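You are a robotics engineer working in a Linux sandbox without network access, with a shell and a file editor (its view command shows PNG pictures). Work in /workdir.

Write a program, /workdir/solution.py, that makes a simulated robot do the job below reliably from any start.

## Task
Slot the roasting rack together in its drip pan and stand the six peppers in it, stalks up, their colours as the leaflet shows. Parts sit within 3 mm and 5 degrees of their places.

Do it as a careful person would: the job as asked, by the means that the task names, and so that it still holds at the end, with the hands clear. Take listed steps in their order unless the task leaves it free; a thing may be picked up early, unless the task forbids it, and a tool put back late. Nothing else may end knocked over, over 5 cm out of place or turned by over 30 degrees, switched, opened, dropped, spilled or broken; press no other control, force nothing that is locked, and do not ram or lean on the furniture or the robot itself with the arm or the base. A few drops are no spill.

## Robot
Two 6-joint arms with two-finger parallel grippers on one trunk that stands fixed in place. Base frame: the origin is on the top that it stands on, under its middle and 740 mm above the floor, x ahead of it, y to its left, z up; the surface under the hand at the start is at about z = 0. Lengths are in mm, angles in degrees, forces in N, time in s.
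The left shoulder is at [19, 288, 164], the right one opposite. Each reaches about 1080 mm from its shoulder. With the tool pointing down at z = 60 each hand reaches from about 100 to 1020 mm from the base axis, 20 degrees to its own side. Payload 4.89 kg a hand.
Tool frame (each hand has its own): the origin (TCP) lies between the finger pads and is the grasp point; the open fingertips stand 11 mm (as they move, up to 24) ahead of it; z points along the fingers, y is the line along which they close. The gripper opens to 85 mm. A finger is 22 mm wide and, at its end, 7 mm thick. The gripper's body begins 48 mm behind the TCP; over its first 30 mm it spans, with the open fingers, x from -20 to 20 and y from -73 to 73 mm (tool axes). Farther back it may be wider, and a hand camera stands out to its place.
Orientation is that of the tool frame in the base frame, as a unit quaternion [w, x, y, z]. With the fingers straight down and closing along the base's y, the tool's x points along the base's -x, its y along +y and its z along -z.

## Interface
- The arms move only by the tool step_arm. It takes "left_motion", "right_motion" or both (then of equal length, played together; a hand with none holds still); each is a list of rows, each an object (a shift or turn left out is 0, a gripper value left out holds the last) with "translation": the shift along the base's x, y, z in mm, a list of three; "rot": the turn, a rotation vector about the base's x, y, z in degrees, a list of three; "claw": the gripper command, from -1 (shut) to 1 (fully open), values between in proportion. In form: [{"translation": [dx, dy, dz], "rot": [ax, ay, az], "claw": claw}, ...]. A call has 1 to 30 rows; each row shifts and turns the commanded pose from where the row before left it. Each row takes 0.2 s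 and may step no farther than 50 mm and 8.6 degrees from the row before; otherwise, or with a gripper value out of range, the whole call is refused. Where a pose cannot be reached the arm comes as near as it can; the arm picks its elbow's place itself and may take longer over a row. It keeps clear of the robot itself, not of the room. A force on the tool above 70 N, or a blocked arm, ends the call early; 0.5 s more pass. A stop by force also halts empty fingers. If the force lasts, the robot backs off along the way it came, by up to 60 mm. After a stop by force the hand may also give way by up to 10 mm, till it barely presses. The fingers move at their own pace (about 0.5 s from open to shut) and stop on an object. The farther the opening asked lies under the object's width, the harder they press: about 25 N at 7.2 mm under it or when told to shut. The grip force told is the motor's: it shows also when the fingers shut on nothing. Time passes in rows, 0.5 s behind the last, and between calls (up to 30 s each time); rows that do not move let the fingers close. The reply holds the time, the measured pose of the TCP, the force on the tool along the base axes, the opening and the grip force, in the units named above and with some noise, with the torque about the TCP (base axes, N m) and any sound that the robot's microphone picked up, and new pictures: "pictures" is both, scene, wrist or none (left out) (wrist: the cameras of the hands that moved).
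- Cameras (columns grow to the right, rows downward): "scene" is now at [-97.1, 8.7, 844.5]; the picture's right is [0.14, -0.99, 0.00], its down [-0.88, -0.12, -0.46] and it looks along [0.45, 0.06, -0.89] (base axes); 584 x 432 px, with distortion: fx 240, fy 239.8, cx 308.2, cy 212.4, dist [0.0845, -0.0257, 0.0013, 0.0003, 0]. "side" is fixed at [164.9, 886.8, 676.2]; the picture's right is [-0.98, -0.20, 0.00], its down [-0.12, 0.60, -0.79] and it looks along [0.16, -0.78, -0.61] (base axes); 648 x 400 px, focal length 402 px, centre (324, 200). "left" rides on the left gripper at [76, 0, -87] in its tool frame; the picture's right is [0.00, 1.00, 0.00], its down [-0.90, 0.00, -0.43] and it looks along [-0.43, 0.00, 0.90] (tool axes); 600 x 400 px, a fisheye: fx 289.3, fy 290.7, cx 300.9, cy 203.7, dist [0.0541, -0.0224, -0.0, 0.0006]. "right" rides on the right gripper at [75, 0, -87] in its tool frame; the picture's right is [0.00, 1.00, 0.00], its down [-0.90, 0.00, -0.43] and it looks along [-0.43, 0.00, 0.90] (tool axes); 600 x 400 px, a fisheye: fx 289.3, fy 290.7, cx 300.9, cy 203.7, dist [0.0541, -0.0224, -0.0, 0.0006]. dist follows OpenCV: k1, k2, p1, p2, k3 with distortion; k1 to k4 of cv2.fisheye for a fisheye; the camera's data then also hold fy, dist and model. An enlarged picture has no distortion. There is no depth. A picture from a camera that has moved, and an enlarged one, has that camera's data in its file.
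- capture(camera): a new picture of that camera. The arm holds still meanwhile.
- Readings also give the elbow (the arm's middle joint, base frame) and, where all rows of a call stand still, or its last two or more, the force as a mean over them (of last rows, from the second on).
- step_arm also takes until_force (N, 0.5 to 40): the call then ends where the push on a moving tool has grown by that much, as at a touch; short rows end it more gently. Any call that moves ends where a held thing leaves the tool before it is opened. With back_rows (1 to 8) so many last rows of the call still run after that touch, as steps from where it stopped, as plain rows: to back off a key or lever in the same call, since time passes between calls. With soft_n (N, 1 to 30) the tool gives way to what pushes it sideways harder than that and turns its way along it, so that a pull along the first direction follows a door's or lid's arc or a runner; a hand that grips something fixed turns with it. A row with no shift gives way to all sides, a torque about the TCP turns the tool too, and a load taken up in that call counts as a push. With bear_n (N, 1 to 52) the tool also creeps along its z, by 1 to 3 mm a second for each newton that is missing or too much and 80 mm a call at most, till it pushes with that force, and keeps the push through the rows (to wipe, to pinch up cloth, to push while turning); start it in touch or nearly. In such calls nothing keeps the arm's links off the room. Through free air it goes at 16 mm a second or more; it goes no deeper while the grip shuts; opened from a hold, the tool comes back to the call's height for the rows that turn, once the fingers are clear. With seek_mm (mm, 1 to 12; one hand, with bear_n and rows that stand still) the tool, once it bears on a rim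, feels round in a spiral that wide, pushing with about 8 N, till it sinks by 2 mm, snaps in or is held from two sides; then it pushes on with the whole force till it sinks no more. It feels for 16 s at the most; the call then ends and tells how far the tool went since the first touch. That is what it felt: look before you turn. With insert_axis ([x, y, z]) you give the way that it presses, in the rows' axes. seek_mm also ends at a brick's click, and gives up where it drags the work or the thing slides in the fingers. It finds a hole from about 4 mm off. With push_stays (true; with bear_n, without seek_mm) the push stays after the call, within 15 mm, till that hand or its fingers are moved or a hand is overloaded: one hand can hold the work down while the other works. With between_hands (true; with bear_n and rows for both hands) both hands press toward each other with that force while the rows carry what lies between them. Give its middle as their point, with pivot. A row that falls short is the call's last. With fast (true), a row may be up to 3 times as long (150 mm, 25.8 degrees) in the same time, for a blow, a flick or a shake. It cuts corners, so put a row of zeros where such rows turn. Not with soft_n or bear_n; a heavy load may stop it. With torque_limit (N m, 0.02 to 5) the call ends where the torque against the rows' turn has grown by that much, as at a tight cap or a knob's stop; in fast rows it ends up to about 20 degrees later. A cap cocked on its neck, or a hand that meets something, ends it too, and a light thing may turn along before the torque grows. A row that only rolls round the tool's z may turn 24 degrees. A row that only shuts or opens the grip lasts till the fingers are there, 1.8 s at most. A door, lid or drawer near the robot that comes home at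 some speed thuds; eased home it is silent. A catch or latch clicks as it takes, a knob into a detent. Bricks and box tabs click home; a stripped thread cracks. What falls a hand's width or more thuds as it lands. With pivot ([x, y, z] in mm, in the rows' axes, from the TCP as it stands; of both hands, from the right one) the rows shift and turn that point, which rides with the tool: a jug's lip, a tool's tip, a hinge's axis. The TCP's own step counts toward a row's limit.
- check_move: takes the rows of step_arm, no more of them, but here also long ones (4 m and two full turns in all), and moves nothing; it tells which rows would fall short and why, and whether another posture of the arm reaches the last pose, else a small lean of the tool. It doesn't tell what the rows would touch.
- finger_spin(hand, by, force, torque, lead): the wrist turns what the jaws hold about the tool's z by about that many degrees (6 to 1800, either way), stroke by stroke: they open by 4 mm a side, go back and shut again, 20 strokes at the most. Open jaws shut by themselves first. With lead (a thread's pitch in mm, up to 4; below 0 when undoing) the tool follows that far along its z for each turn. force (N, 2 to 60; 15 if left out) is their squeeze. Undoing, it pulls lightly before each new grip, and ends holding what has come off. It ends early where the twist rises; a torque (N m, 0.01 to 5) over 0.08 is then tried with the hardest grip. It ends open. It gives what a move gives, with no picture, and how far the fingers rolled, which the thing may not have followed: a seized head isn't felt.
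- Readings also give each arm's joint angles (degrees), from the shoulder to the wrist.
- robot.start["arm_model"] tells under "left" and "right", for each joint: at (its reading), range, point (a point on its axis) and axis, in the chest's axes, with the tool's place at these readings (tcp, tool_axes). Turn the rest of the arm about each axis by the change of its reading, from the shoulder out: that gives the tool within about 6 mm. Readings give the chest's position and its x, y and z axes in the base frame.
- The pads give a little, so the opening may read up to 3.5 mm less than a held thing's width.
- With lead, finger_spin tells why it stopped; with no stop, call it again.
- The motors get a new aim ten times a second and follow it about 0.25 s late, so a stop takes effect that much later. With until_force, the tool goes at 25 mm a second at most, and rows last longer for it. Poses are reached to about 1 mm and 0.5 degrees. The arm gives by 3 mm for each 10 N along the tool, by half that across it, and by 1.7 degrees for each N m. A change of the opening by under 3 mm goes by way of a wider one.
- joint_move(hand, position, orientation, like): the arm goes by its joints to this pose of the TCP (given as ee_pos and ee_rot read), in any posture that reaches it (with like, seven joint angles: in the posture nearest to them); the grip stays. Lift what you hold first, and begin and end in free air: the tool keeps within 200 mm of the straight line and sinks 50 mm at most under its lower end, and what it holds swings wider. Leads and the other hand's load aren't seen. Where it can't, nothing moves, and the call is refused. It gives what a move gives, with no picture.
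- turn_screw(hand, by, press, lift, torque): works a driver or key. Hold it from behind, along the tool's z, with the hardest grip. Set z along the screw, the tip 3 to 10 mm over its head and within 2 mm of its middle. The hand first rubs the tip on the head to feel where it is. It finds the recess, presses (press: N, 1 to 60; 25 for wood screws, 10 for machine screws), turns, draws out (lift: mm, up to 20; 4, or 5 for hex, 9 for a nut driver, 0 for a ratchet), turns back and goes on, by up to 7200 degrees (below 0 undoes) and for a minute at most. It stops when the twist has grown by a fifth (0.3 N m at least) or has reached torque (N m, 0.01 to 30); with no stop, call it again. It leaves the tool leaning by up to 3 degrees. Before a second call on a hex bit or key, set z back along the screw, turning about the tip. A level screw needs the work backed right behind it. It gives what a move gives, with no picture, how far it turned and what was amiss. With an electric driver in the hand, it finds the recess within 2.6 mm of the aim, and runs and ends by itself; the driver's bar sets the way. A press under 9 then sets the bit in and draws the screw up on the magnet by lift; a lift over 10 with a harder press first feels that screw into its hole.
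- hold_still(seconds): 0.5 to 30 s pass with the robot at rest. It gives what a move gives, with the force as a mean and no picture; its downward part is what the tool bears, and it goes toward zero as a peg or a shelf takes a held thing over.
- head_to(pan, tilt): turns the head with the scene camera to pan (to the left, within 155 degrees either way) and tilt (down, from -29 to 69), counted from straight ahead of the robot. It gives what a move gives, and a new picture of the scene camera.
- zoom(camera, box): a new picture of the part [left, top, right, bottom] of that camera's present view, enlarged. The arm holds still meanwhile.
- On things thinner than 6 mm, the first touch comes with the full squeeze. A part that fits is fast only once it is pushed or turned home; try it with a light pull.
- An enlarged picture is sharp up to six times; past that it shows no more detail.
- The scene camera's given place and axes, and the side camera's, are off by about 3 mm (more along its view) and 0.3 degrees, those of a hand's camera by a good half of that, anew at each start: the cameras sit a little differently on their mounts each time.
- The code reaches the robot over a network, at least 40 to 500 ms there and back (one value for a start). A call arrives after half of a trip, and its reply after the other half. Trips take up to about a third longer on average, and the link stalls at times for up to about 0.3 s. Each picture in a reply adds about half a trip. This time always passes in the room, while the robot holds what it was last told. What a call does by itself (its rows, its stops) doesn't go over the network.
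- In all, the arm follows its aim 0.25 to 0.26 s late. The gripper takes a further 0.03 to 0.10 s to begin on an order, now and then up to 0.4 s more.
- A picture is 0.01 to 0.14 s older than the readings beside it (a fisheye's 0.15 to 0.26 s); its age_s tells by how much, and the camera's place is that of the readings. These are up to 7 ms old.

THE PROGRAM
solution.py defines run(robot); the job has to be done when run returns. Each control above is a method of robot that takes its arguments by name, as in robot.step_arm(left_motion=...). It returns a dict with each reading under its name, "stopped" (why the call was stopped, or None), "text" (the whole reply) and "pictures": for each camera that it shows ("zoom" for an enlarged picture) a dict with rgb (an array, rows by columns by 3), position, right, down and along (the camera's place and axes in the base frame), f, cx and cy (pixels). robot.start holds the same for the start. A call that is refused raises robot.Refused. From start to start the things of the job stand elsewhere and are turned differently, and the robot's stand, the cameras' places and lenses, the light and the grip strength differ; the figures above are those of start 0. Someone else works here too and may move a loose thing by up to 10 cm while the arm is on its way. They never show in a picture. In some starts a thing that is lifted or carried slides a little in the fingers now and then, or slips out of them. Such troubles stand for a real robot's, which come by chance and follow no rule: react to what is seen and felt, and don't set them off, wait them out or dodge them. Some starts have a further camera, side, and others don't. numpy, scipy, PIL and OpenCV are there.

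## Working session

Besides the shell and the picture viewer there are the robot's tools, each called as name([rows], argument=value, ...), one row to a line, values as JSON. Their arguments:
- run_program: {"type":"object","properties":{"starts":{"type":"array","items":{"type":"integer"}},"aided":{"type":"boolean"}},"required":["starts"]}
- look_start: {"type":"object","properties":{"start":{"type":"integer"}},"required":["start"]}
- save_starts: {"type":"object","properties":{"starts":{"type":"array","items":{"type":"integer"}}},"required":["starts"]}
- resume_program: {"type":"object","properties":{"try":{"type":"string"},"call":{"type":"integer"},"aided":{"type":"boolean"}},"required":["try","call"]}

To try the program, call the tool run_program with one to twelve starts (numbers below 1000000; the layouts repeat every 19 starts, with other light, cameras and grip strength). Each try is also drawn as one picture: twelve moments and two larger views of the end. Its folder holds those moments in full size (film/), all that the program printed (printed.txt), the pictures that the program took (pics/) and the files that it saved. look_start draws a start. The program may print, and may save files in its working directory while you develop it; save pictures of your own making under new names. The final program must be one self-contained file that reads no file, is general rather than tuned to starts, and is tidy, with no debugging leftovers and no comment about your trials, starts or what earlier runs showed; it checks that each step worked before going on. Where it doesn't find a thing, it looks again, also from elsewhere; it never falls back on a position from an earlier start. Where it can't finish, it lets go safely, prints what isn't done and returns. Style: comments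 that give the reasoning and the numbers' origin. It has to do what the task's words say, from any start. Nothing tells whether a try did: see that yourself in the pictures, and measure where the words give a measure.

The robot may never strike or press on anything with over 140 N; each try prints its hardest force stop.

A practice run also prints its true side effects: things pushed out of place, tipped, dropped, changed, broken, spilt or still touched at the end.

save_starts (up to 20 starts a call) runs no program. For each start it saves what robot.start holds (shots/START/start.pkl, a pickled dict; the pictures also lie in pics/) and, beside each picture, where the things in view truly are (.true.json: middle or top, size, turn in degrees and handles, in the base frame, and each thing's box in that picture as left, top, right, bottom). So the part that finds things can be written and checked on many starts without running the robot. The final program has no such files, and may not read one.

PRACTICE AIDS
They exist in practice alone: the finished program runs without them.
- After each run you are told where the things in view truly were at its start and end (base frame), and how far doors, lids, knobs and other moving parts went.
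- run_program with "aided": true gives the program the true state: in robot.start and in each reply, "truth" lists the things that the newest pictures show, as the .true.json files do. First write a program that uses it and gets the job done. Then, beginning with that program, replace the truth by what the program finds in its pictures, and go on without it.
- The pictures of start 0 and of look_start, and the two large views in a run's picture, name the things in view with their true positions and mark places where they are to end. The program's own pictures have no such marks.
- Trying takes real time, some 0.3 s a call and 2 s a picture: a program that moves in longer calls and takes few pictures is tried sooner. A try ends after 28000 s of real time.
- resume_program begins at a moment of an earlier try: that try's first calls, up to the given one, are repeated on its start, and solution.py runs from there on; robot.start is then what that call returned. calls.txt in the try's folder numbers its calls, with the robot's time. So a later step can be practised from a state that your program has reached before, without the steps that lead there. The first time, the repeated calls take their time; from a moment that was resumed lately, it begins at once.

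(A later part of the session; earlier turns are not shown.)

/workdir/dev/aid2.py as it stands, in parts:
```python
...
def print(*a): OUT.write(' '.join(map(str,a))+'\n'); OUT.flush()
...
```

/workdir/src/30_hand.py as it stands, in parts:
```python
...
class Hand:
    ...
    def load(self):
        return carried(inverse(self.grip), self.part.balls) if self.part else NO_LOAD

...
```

View /workdir/start0/pics/000_scene.png

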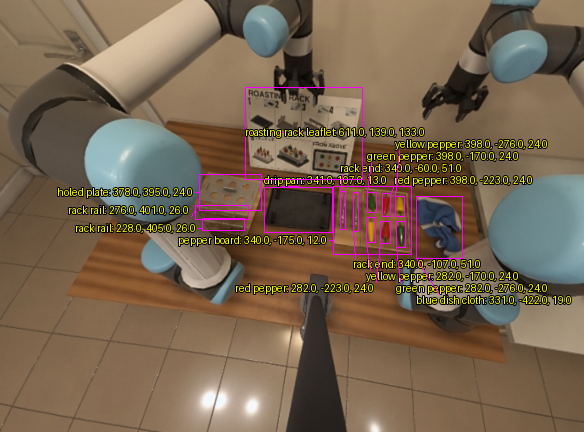

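View /workdir/start0/pics/000_side.png

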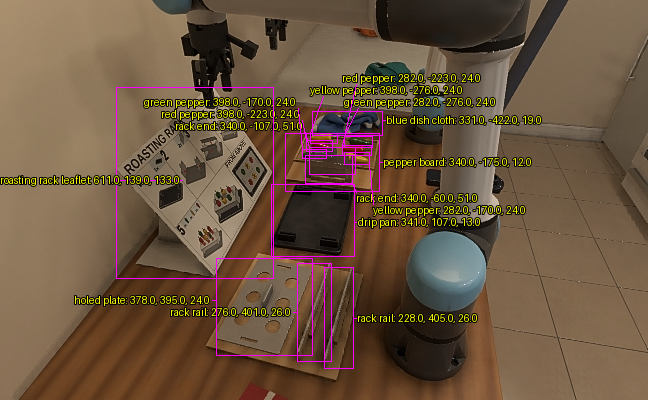

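```bash
cd /workdir && cat dev/t9.py dev/t7.py dev/t8.py dev/t10.py dev/t6.py; cat runs/014_start36/log.txt | head -80
```

```text
exec(open('/workdir/dev/vis.py').read())
M=pickle.load(open('dev/mounts.pkl','rb'))
AREA=box(np.eye(4),(60,600),(-450,700),(-10,10)); LY=turn(y=83)@shift(z=-47.5)
for r in RUNS:
    L=load(r); P=true_parts(L[0]); m=M[r][0]; print(r)
    P+=[p for l in L[1:12] for p in true_parts(l) if 'board' in p.kind]
    t=[t for l in L[:12] for t in l['truth'] if 'leaflet' in t['name']][0]; lf=Part('leaflet',shift(*t['centre'][:2],0)@turn(z=t['yaw'])@shift(0,-96,0)); P.append(lf)
    for kind,col,rest,n in (('leaflet',None,np.eye(4),2),('pan',None,np.eye(4),2),('rack board',None,np.eye(4),4),('pepper board',None,np.eye(4),3),('plate',None,shift(z=10),2),('rail',None,shift(z=10),5),('end',None,shift(z=10),5),('pepper','red',shift(z=23)@LY,4),('pepper','yellow',shift(z=23)@LY,4),('pepper','green',shift(z=23)@LY,4)):
        if sys.argv[1:] and kind not in sys.argv[1:]: continue
        p=Part(kind,rest,col); early=kind in('leaflet','pan')
        pics=[picture(l,None if early else m[l['hand']]) for l in (L[:3] if early else [l for l in L[1:15] if l['tag']=='survey'])]
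        if early:
            for q in pics: q.slack=np.repeat([2.,.25],3)
        B=[] if kind=='leaflet' else lf.boxes()
        t0=time.time(); C=search(p,rest,pics,B,AREA,n); t1=time.time()-t0; o=[]
        for g in C:
            F=freedom(g,[4,3,.7],[0,0,2]) if kind!='pepper' else freedom(frame([0,0,0],g[:3,2],UP),[1.5,3,4],[5,2,0])
            f=Fit(p,g,F,pics,B); T=min([q for q in P if q.kind==kind and q.colour==col] or [p],key=lambda q:np.linalg.norm(q.middle()-p.middle(f.pose)))
            d=np.linalg.norm(T.middle()-p.middle(f.pose)); a=apart(T.pose,f.pose)[1] if kind!='pepper' else np.degrees(np.arccos(T.pose[:3,2]@f.pose[:3,2]))
            o.append('%s%.0f/%.0f s%.2f t%.2f n%d'%('*' if d<4 else '',d,a,f.support,getattr(f,'tinted',0),f.count))
        print('  ',(col or kind)[:8],'%.1fs'%t1,' | '.join(o))
exec(open('/workdir/dev/vis.py').read())
M=pickle.load(open('dev/mounts.pkl','rb'))
ims=[];lab=[]
for r in RUNS:
    L=load(r); m=M[r][0]; o=[]
    for i,l in enumerate(L):
        if not l['tag'].endswith('observer'): continue
        name=l['tag'].split()[0]; p=Part(name,l['part']) if name in EDGES else Part('pepper',l['part'],name)
        P=true_parts(l); same=[q for q in P if q.kind==p.kind and q.colour==p.colour]
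        T=[t for t in l['truth'] if true_part(t) and true_part(t).kind==p.kind]
        mid=apply(p.pose,[0,0,dict(end=41,rail=16,plate=14,pepper=47.5)[p.kind]])
        if not T: continue
        t=min(T,key=lambda t:np.linalg.norm(t['centre']-mid))
        B=[b for q in P if q.kind!=p.kind or np.linalg.norm(q.middle()-p.middle())>25 for b in q.boxes()]
        tool=l['holder'][2]; pics=[picture(l,m[l['hand']]),picture(L[i-1],m[L[i-1]['hand']])]
        # slides and turns about the pinch
        F=freedom(tool,[6,.25 if name in EDGES else 1,6],[.3,5,.3] if name in EDGES else [3,6,3]); F[:3]+=np.radians(np.cross(F[3:].T,p.middle()-tool[:3,3])).T
        f=Fit(p,p.pose,F,pics,B); c=apply(f.pose,[0,0,dict(end=41,rail=16,plate=14,pepper=47.5)[p.kind]])
        o.append('%s slid %s err %s lean %.1f/%d s%.2f n%d %s'%(name,(t['centre']-mid).round(),(c-t['centre']).round(1),lean(f.pose),t['tilt'],f.support,f.count,f.doubt()))
        if np.linalg.norm(c-t['centre'])>2 or abs(lean(f.pose)-t['tilt'])>1.5:
            for pic in pics: ims.append(draw(pic,[(p,f.pose,(0,255,0))],B,1.5,crop=True)[:500,:600]); lab.append(r[-2:]+name)
    print(r,*o,sep='\n  ')
mont(ims[:12],4,'/tmp/m2.png',lab)
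exec(open('/workdir/dev/vis.py').read())
M=pickle.load(open('dev/mounts.pkl','rb'))
ims=[]
for r in RUNS[:3]:
    L=load(r); t=[t for l in L[:12] for t in l['truth'] if 'leaflet' in t['name']][0]; print(t)
    F=shift(*t['centre'][:2],0)@turn(z=t['yaw']+90)@shift(-96,0,0)
    for i,a in ((3,35),(1,35)):
        l=L[i]; pic=picture(l,M[r][0].get(l['hand']))
        u,v=np.meshgrid(np.arange(-250,250),np.arange(350,-30,-1))
        P=apply(F@turn(y=a),np.stack([0*u,-u,v],-1)); im=np.clip(sample(pic.rgb,pic.project(P)),0,255).astype(np.uint8)
        for k in range(0,500,50): cv2.line(im,(k,0),(k,380),(0,255,255),1) if k in(50,450) else None
        for k in (0,100,200,300): cv2.line(im,(0,350-k),(30,350-k),(0,255,255),1)
        ims.append(im)
mont(ims,4,'/tmp/m.png')
exec(open('/workdir/dev/vis.py').read())
M=pickle.load(open('dev/mounts.pkl','rb'))
D=[]
for r in RUNS[2:6]:
    L=load(r); m=M[r][0]; P=[p for l in L[1:12] for p in true_parts(l)]; Q=true_parts(L[0])
    D.append(([q for q in P if q.kind=='pepper board'][0],[picture(L[i],m['right']) for i in (10,11)],[b for q in Q if q.kind in('end','pepper') for b in q.boxes()]))
def sc(h,x,t,hh,hw,hl,e):
    SOLIDS['pepper board']=[((-135,135),(-125,125),(0,10))]+[((x,135-e),(s*(125-e-t),s*(125-e)),(0,h)) for s in(-1,1)]+[((a,a+t),(-125+e,125-e),(0,h)) for a in(x,135-e-t)]+[((a-hw,a+hw),(-hl,hl),(0,hh)) for a in(-115,-68)]
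    EDGES['pepper board']=board_edges('pepper board'); o=[]
    for p,pics,B in D:
        f=Fit(p,p.pose,freedom(p.pose,[1,1,0],[0,0,.5]),pics,B); o.append(f.support)
    return np.mean(o)
v=[18,-39,5,24,9,50,0]
for it in range(2):
  for i,R in enumerate(([14,16,18,20,22],[-43,-41,-39,-37,-35,-33],[4,5,6],[20,22,24],[7,8,9,10],[48,50,52],[0,1])):
    s=[sc(*(v[:i]+[a]+v[i+1:])) for a in R]; v[i]=R[int(np.argmax(s))]; 
    if it: print(R,np.round(s,3))
print(v)
exec(open('/workdir/dev/vis.py').read())
M=pickle.load(open('dev/mounts.pkl','rb'))
rng=np.random.default_rng(0); kinds=sys.argv[1].split(','); ims=[];lab=[]
for r in RUNS:
    L=load(r); P=true_parts(L[0]); m=M[r][0]; o=[]
    for p in P:
        if p.kind not in kinds: continue
        B=[b for q in P if q is not p for b in q.boxes()]
        pics=[picture(l,m[l['hand']]) for l in L[:15] if l['tag']=='survey' and l['hand']==('left' if p.pose[1,3]>100 else 'right')]
        g=nudged(p,p.pose,rng.normal(size=6)*[3,3,0,0,0,2]); t=time.time()
        F=freedom(np.eye(4),[4,4,.7],[0,0,3]) if p.kind!='pepper' else freedom(frame([0,0,0],p.pose[:3,2],UP),[1.5,4,4],[5,2,0])
        f=Fit(p,g,F,pics,B); d=p.middle(f.pose)-p.middle()
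        o.append('%s %s %s s%.2f n%d %s|'%(p.kind[:3],d.round(1),(difference(p.pose,f.pose)[1][2]).round(1),f.support,f.count,f.doubt()))
        if len(ims)<12:
            for pic in pics: ims.append(draw(pic,[(p,f.pose,(0,255,0))],B,3,crop=True)[:400,:600]); lab.append(r[-2:])
    print(r,*o,'%.1fs'%(time.time()-t))
mont(ims[:12],3,'/tmp/m.png',lab)
== end left cost 5 clear 8.4 35.0 G [ 0.  0. 70.] [ 0.  0. -1.] plan s 0.1 t=46
   grip t=106.8 w=3.8
   lifted t=108.5 w=3.8
  !! hover rack end held off by [ 1. -0. -5.] now [387. 158.  81.] 115.0 0 t=116
  !! observer rack end held off by [ 1. -0. -5.] now [387. 158.  81.] 115.0 0 t=116
   t=133.6 width 3.8->3.8 stop True [-0.4 -0.3 14.4] [ 2.4  1.4 -1.1] [-0.07, 0.05, -0.01]
== end left cost 5 clear 31.9 35.0 G [ 0.  0. 70.] [ 0.  0. -1.] plan s 0.1 t=139
   grip t=161.5 w=4.0
   lifted t=163.3 w=4.0
   t=190.0 width 4.0->4.0 stop True [ 0.2 -0.3 16. ] [ 0.  -0.4 -0.3] [-0.04, -0.01, -0.02]
== rail right cost 10 clear 4.6 38.3 G [ 0.  0. 39.] [ 0.  0. -1.] plan s 0.1 t=178
   grip t=220.9 w=4.0
  !! lifted rack rail held off by [ 22.  -3. -56.] now [296. 412.  19.] -97.0 117 t=202
   lifted t=222.9 w=0.2
  !! LOST the right hand was stopped on its way: stopped in row 1 (right hand): the held thing left the tool; the commanded pose is now the measured one at [273. 415.  97.] t=225.6 .0]
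chest axes: [[1.0, 0.0, 0.0], [0.0, 1.0, 0.0], [0.0, 0.0, 1.0]]
head pan, tilt: [13.6, 62.7]
stopped in row 1 (right hand): the held thing left the tool; the commanded pose is now the measured one
  !! lost rack rail  off by [ 22.  -3. -56.] now [296. 412.  19.] -97.0 117 t=202
== rail right cost 9 clear 0.6 38.3 G [ 0.  0. 39.] [ 0.  0. -1.] plan s 0.1 t=237
   grip t=278.4 w=4.0
   lifted t=280.4 w=4.0
  !! hover rack rail held off by [ 0.  0. -7.] now [278. 167.  88.] 25.0 0 t=266
  !! observer rack rail held off by [ 0.  0. -7.] now [278. 167.  88.] 25.0 0 t=294
   t=306.4 width 4.0->4.0 stop True [-0.1 -0.1  7. ] [-0.4  0.1  1.4] [-0.01, 0.1, 0.0]
== plate left cost 3 clear 4.8 32.6 G [ 0.  0. 30.] [ 0.  0. -1.] plan s 0.1 t=294
   grip t=333.2 w=6.0
   lifted t=335.1 w=6.0
   t=365.4 width 6.0->6.0 stop False [0.3 0.6 2.5] [-0.8 -0.3 -1.4] [-0.03, -0.01, 0.01]
== green left cost 7 clear 4.7 6.8 G [-11.   0.  75.] [ 0.71 -0.   -0.71] plan s 1.0 t=371
   grip t=391.3 w=31.1
   lifted t=393.5 w=31.5
   t=415.0 width 31.1->31.3 stop False [ 0.9  0.3 -1.3] [ 0.1  1.8 -0.2] [0.0, -0.01, -0.01]
== yellow left cost 11 clear 1.6 6.4 G [-14.  -0.  72.] [ 0.87  0.   -0.5 ] plan s 0.5 t=420
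   grip t=437.8 w=31.3
   lifted t=439.9 w=31.3
   t=461.1 width 31.3->31.3 stop False [-0.6 -0.1 -1. ] [ 1.1  0.  -1. ] [0.0, -0.02, -0.01]
== red right cost 17 clear 7.5 6.6 G [-15.   0.  68.] [ 0.97 -0.   -0.26] plan s 0.5 t=377
   grip t=481.9 w=31.2
   lifted t=484.1 w=31.2
   t=511.6 width 31.2->31.8 stop False [0.3 0.2 0. ] [-0.4  0.5 -1.1] [-0.02, 0.01, 0.01]
  !! after red pepper  off by [0. 1. 0.] now [264.  66.  67.] 122.0 3 t=497
== red right cost 12 clear 4.7 6.1 G [-11.  -0.  75.] [ 0.71  0.   -0.71] plan s 0.5 t=517
   grip t=530.7 w=31.1
   lifted t=532.9 w=31.1
   t=563.9 width 31.1->31.1 stop False [0.2 0.1 0.3] [ 1.5 -0.9  0.4] [0.01, -0.01, -0.02]
== yellow right cost 16 clear 4.7 6.8 G [-11.   0.  75.] [ 0.71 -0.   -0.71] plan s 2.1 t=569
   grip t=587.8 w=31.2
   lifted t=590.0 w=31.2
   t=611.2 width 31.2->31.2 stop False [-0.3 -0.2 -0.1] [ 0.   0.2 -0.3] [-0.02, -0.05, 0.0]
== green left cost 11 clear 1.9 6.8 G [-11.   0.  75.] [ 0.71 -0.   -0.71] plan s 0.5 t=576
   grip t=637.9 w=31.6
   lifted t=640.1 w=31.6
   t=662.3 width 31.6->31.4 stop False [ 0.5 -0.  -0.6] [ 0.8 -0.8 -0.1] [-0.02, 0.01, 0.02]
FINAL [('drip pan', 13.0, 0), ('rack end', 46.0, 0), ('rack rai', 49.0, 0), ('rack end', 46.0, 0), ('rack rai', 19.0, 117), ('holed pl', 79.0, 0), ('red pepp', 67.0, 0), ('yellow p', 68.0, 2), ('green pe', 67.0, 1), ('green pe', 67.0, 1), ('yellow p', 67.0, 2), ('red pepp', 67.0, 2)]
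```

```bash
cd /workdir && python3 - <<'E'
import json,glob
for k in range(19):
    T={(t['name'],tuple(t['centre'])):t for f in glob.glob(f'/workdir/shots/{k}/pics/*.true.json') for t in json.load(open(f))['things']}
    s=[]
    for t in T.values():
        n=t['name']
        if 'pepper' in n and 'board' not in n: continue
        if n in('rack end','rack rail'): continue
        s.append('%s %s y%s'%(n[:12],t['centre'],t.get('yaw')))
    print(k,' | '.join(s))
E
cat start0/pics/000_scene.json; python3 -c "
import json;print(json.load(open('/workdir/shots/3/pics/000_scene.true.json'))['things'][:3])"
```

```text
0 drip pan [341.0, 107.0, 13.0] y-89.0 | holed plate [378.0, 395.0, 24.0] y-94.0 | roasting rac [611.0, 139.0, 133.0] y-90.0 | blue dish cl [331.0, -422.0, 19.0] yNone | pepper board [340.0, -175.0, 12.0] y-90.0
1 drip pan [339.0, 125.0, 13.0] y-1.0 | holed plate [415.0, 406.0, 24.0] y92.0 | roasting rac [605.0, 155.0, 133.0] y-91.0 | blue dish cl [331.0, -422.0, 19.0] yNone | pepper board [340.0, -175.0, 12.0] y-90.0 | rack board [340.0, 405.0, 11.0] y-90.0
2 drip pan [295.0, 162.0, 13.0] y-96.0 | holed plate [337.0, 455.0, 24.0] y-94.0 | roasting rac [548.0, 223.0, 133.0] y-90.0 | rack board [287.0, 458.0, 11.0] y-94.0 | blue dish cl [281.0, -372.0, 19.0] yNone
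3 drip pan [321.0, 166.0, 13.0] y-83.0 | holed plate [484.0, 477.0, 23.0] y0.0 | roasting rac [594.0, 173.0, 133.0] y-90.0 | blue dish cl [331.0, -372.0, 19.0] yNone
4 drip pan [313.0, 168.0, 13.0] y99.0 | holed plate [340.0, 455.0, 24.0] y-90.0 | roasting rac [560.0, 152.0, 133.0] y-90.0 | blue dish cl [281.0, -372.0, 19.0] yNone | pepper board [290.0, -128.0, 12.0] y-89.0 | rack board [290.0, 455.0, 11.0] y-90.0
5 drip pan [248.0, 156.0, 13.0] y93.0 | holed plate [346.0, 464.0, 24.0] y-88.0 | roasting rac [542.0, 183.0, 133.0] y-90.0 | rack board [296.0, 463.0, 11.0] y-88.0
6 drip pan [208.0, 109.0, 13.0] y-5.0 | holed plate [347.0, 419.0, 24.0] y-86.0 | roasting rac [547.0, 135.0, 133.0] y-91.0 | blue dish cl [281.0, -422.0, 19.0] yNone
7 drip pan [285.0, 120.0, 13.0] y3.0 | holed plate [380.0, 388.0, 24.0] y-95.0 | roasting rac [582.0, 144.0, 133.0] y-90.0 | blue dish cl [331.0, -422.0, 19.0] yNone | pepper board [340.0, -175.0, 12.0] y-90.0
8 drip pan [310.0, 174.0, 13.0] y-85.0 | holed plate [355.0, 466.0, 24.0] y-89.0 | roasting rac [548.0, 258.0, 133.0] y-90.0 | blue dish cl [281.0, -372.0, 19.0] yNone | pepper board [290.0, -125.0, 12.0] y-90.0 | rack board [305.0, 465.0, 11.0] y-89.0
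9 drip pan [254.0, 182.0, 13.0] y164.0 | holed plate [396.0, 462.0, 24.0] y78.0 | roasting rac [609.0, 190.0, 133.0] y-92.0 | pepper board [340.0, -125.0, 12.0] y-90.0 | blue dish cl [331.0, -372.0, 19.0] yNone | rack board [340.0, 455.0, 11.0] y-90.0
10 drip pan [280.0, 155.0, 13.0] y-17.0 | holed plate [341.0, 500.0, 24.0] y-75.0 | roasting rac [559.0, 156.0, 133.0] y-91.0 | pepper board [292.0, -126.0, 12.0] y-90.0 | blue dish cl [281.0, -372.0, 19.0] yNone
11 drip pan [297.0, 114.0, 13.0] y104.0 | holed plate [336.0, 411.0, 24.0] y-92.0 | roasting rac [531.0, 116.0, 133.0] y-90.0 | blue dish cl [281.0, -422.0, 19.0] yNone | pepper board [289.0, -180.0, 12.0] y-91.0
12 drip pan [96.0, 186.0, 13.0] y-160.0 | holed plate [413.0, 465.0, 24.0] y177.0 | roasting rac [531.0, 154.0, 133.0] y-90.0 | blue dish cl [281.0, -372.0, 19.0] yNone
13 drip pan [308.0, 165.0, 13.0] y-96.0 | holed plate [340.0, 455.0, 24.0] y-90.0 | roasting rac [559.0, 207.0, 133.0] y-91.0 | pepper board [290.0, -125.0, 12.0] y-90.0 | blue dish cl [281.0, -372.0, 19.0] yNone
14 drip pan [272.0, 178.0, 13.0] y-23.0 | holed plate [342.0, 456.0, 24.0] y-93.0 | roasting rac [548.0, 145.0, 133.0] y-93.0 | rack board [292.0, 459.0, 11.0] y-93.0 | blue dish cl [281.0, -372.0, 19.0] yNone
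15 drip pan [279.0, 173.0, 13.0] y-98.0 | holed plate [340.0, 466.0, 24.0] y-88.0 | roasting rac [544.0, 154.0, 133.0] y-88.0 | pepper board [287.0, -123.0, 12.0] y-89.0 | blue dish cl [281.0, -372.0, 19.0] yNone
16 drip pan [262.0, 178.0, 13.0] y89.0 | holed plate [342.0, 460.0, 24.0] y-91.0 | roasting rac [559.0, 178.0, 133.0] y-88.0 | rack board [292.0, 460.0, 11.0] y-91.0
17 drip pan [301.0, 118.0, 13.0] y-155.0 | holed plate [377.0, 401.0, 24.0] y-97.0 | roasting rac [607.0, 98.0, 133.0] y-91.0 | blue dish cl [331.0, -422.0, 19.0] yNone | pepper board [340.0, -175.0, 12.0] y-90.0 | rack board [327.0, 408.0, 11.0] y-97.0
18 drip pan [237.0, 188.0, 13.0] y-180.0 | holed plate [391.0, 507.0, 24.0] y174.0 | roasting rac [540.0, 172.0, 133.0] y-87.0 | pepper board [290.0, -125.0, 12.0] y-90.0 | blue dish cl [281.0, -372.0, 19.0] yNone
{"position": [-97.1, 8.7, 844.5], "right": [0.1382, -0.9904, 0.0], "down": [-0.8798, -0.1228, -0.4592], "along": [0.4548, 0.0635, -0.8883], "f": 240.0, "cx": 308.2, "cy": 212.4, "fy": 239.8, "dist": [0.0845, -0.0257, 0.0013, 0.0003, 0], "model": "radial", "age_s": 0.017}[{'name': 'drip pan', 'centre': [321.0, 166.0, 13.0], 'size': [250.0, 170.0, 25.0], 'yaw': -83.0, 'tilt': 0, 'foot_top_z': [0.0, 25.0], 'box': [269, 206, 335, 251]}, {'name': 'rack end', 'centre': [340.0, -10.0, 51.0], 'size': [136.0, 4.0, 82.0], 'yaw': 0.0, 'tilt': 0, 'foot_top_z': [10.0, 92.0], 'box': [341, 214, 351, 249]}, {'name': 'rack rail', 'centre': [243.0, 468.0, 26.0], 'size': [220.0, 4.0, 32.0], 'yaw': -92.0, 'tilt': 0, 'foot_top_z': [10.0, 42.0], 'box': [224, 219, 252, 232]}]
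```

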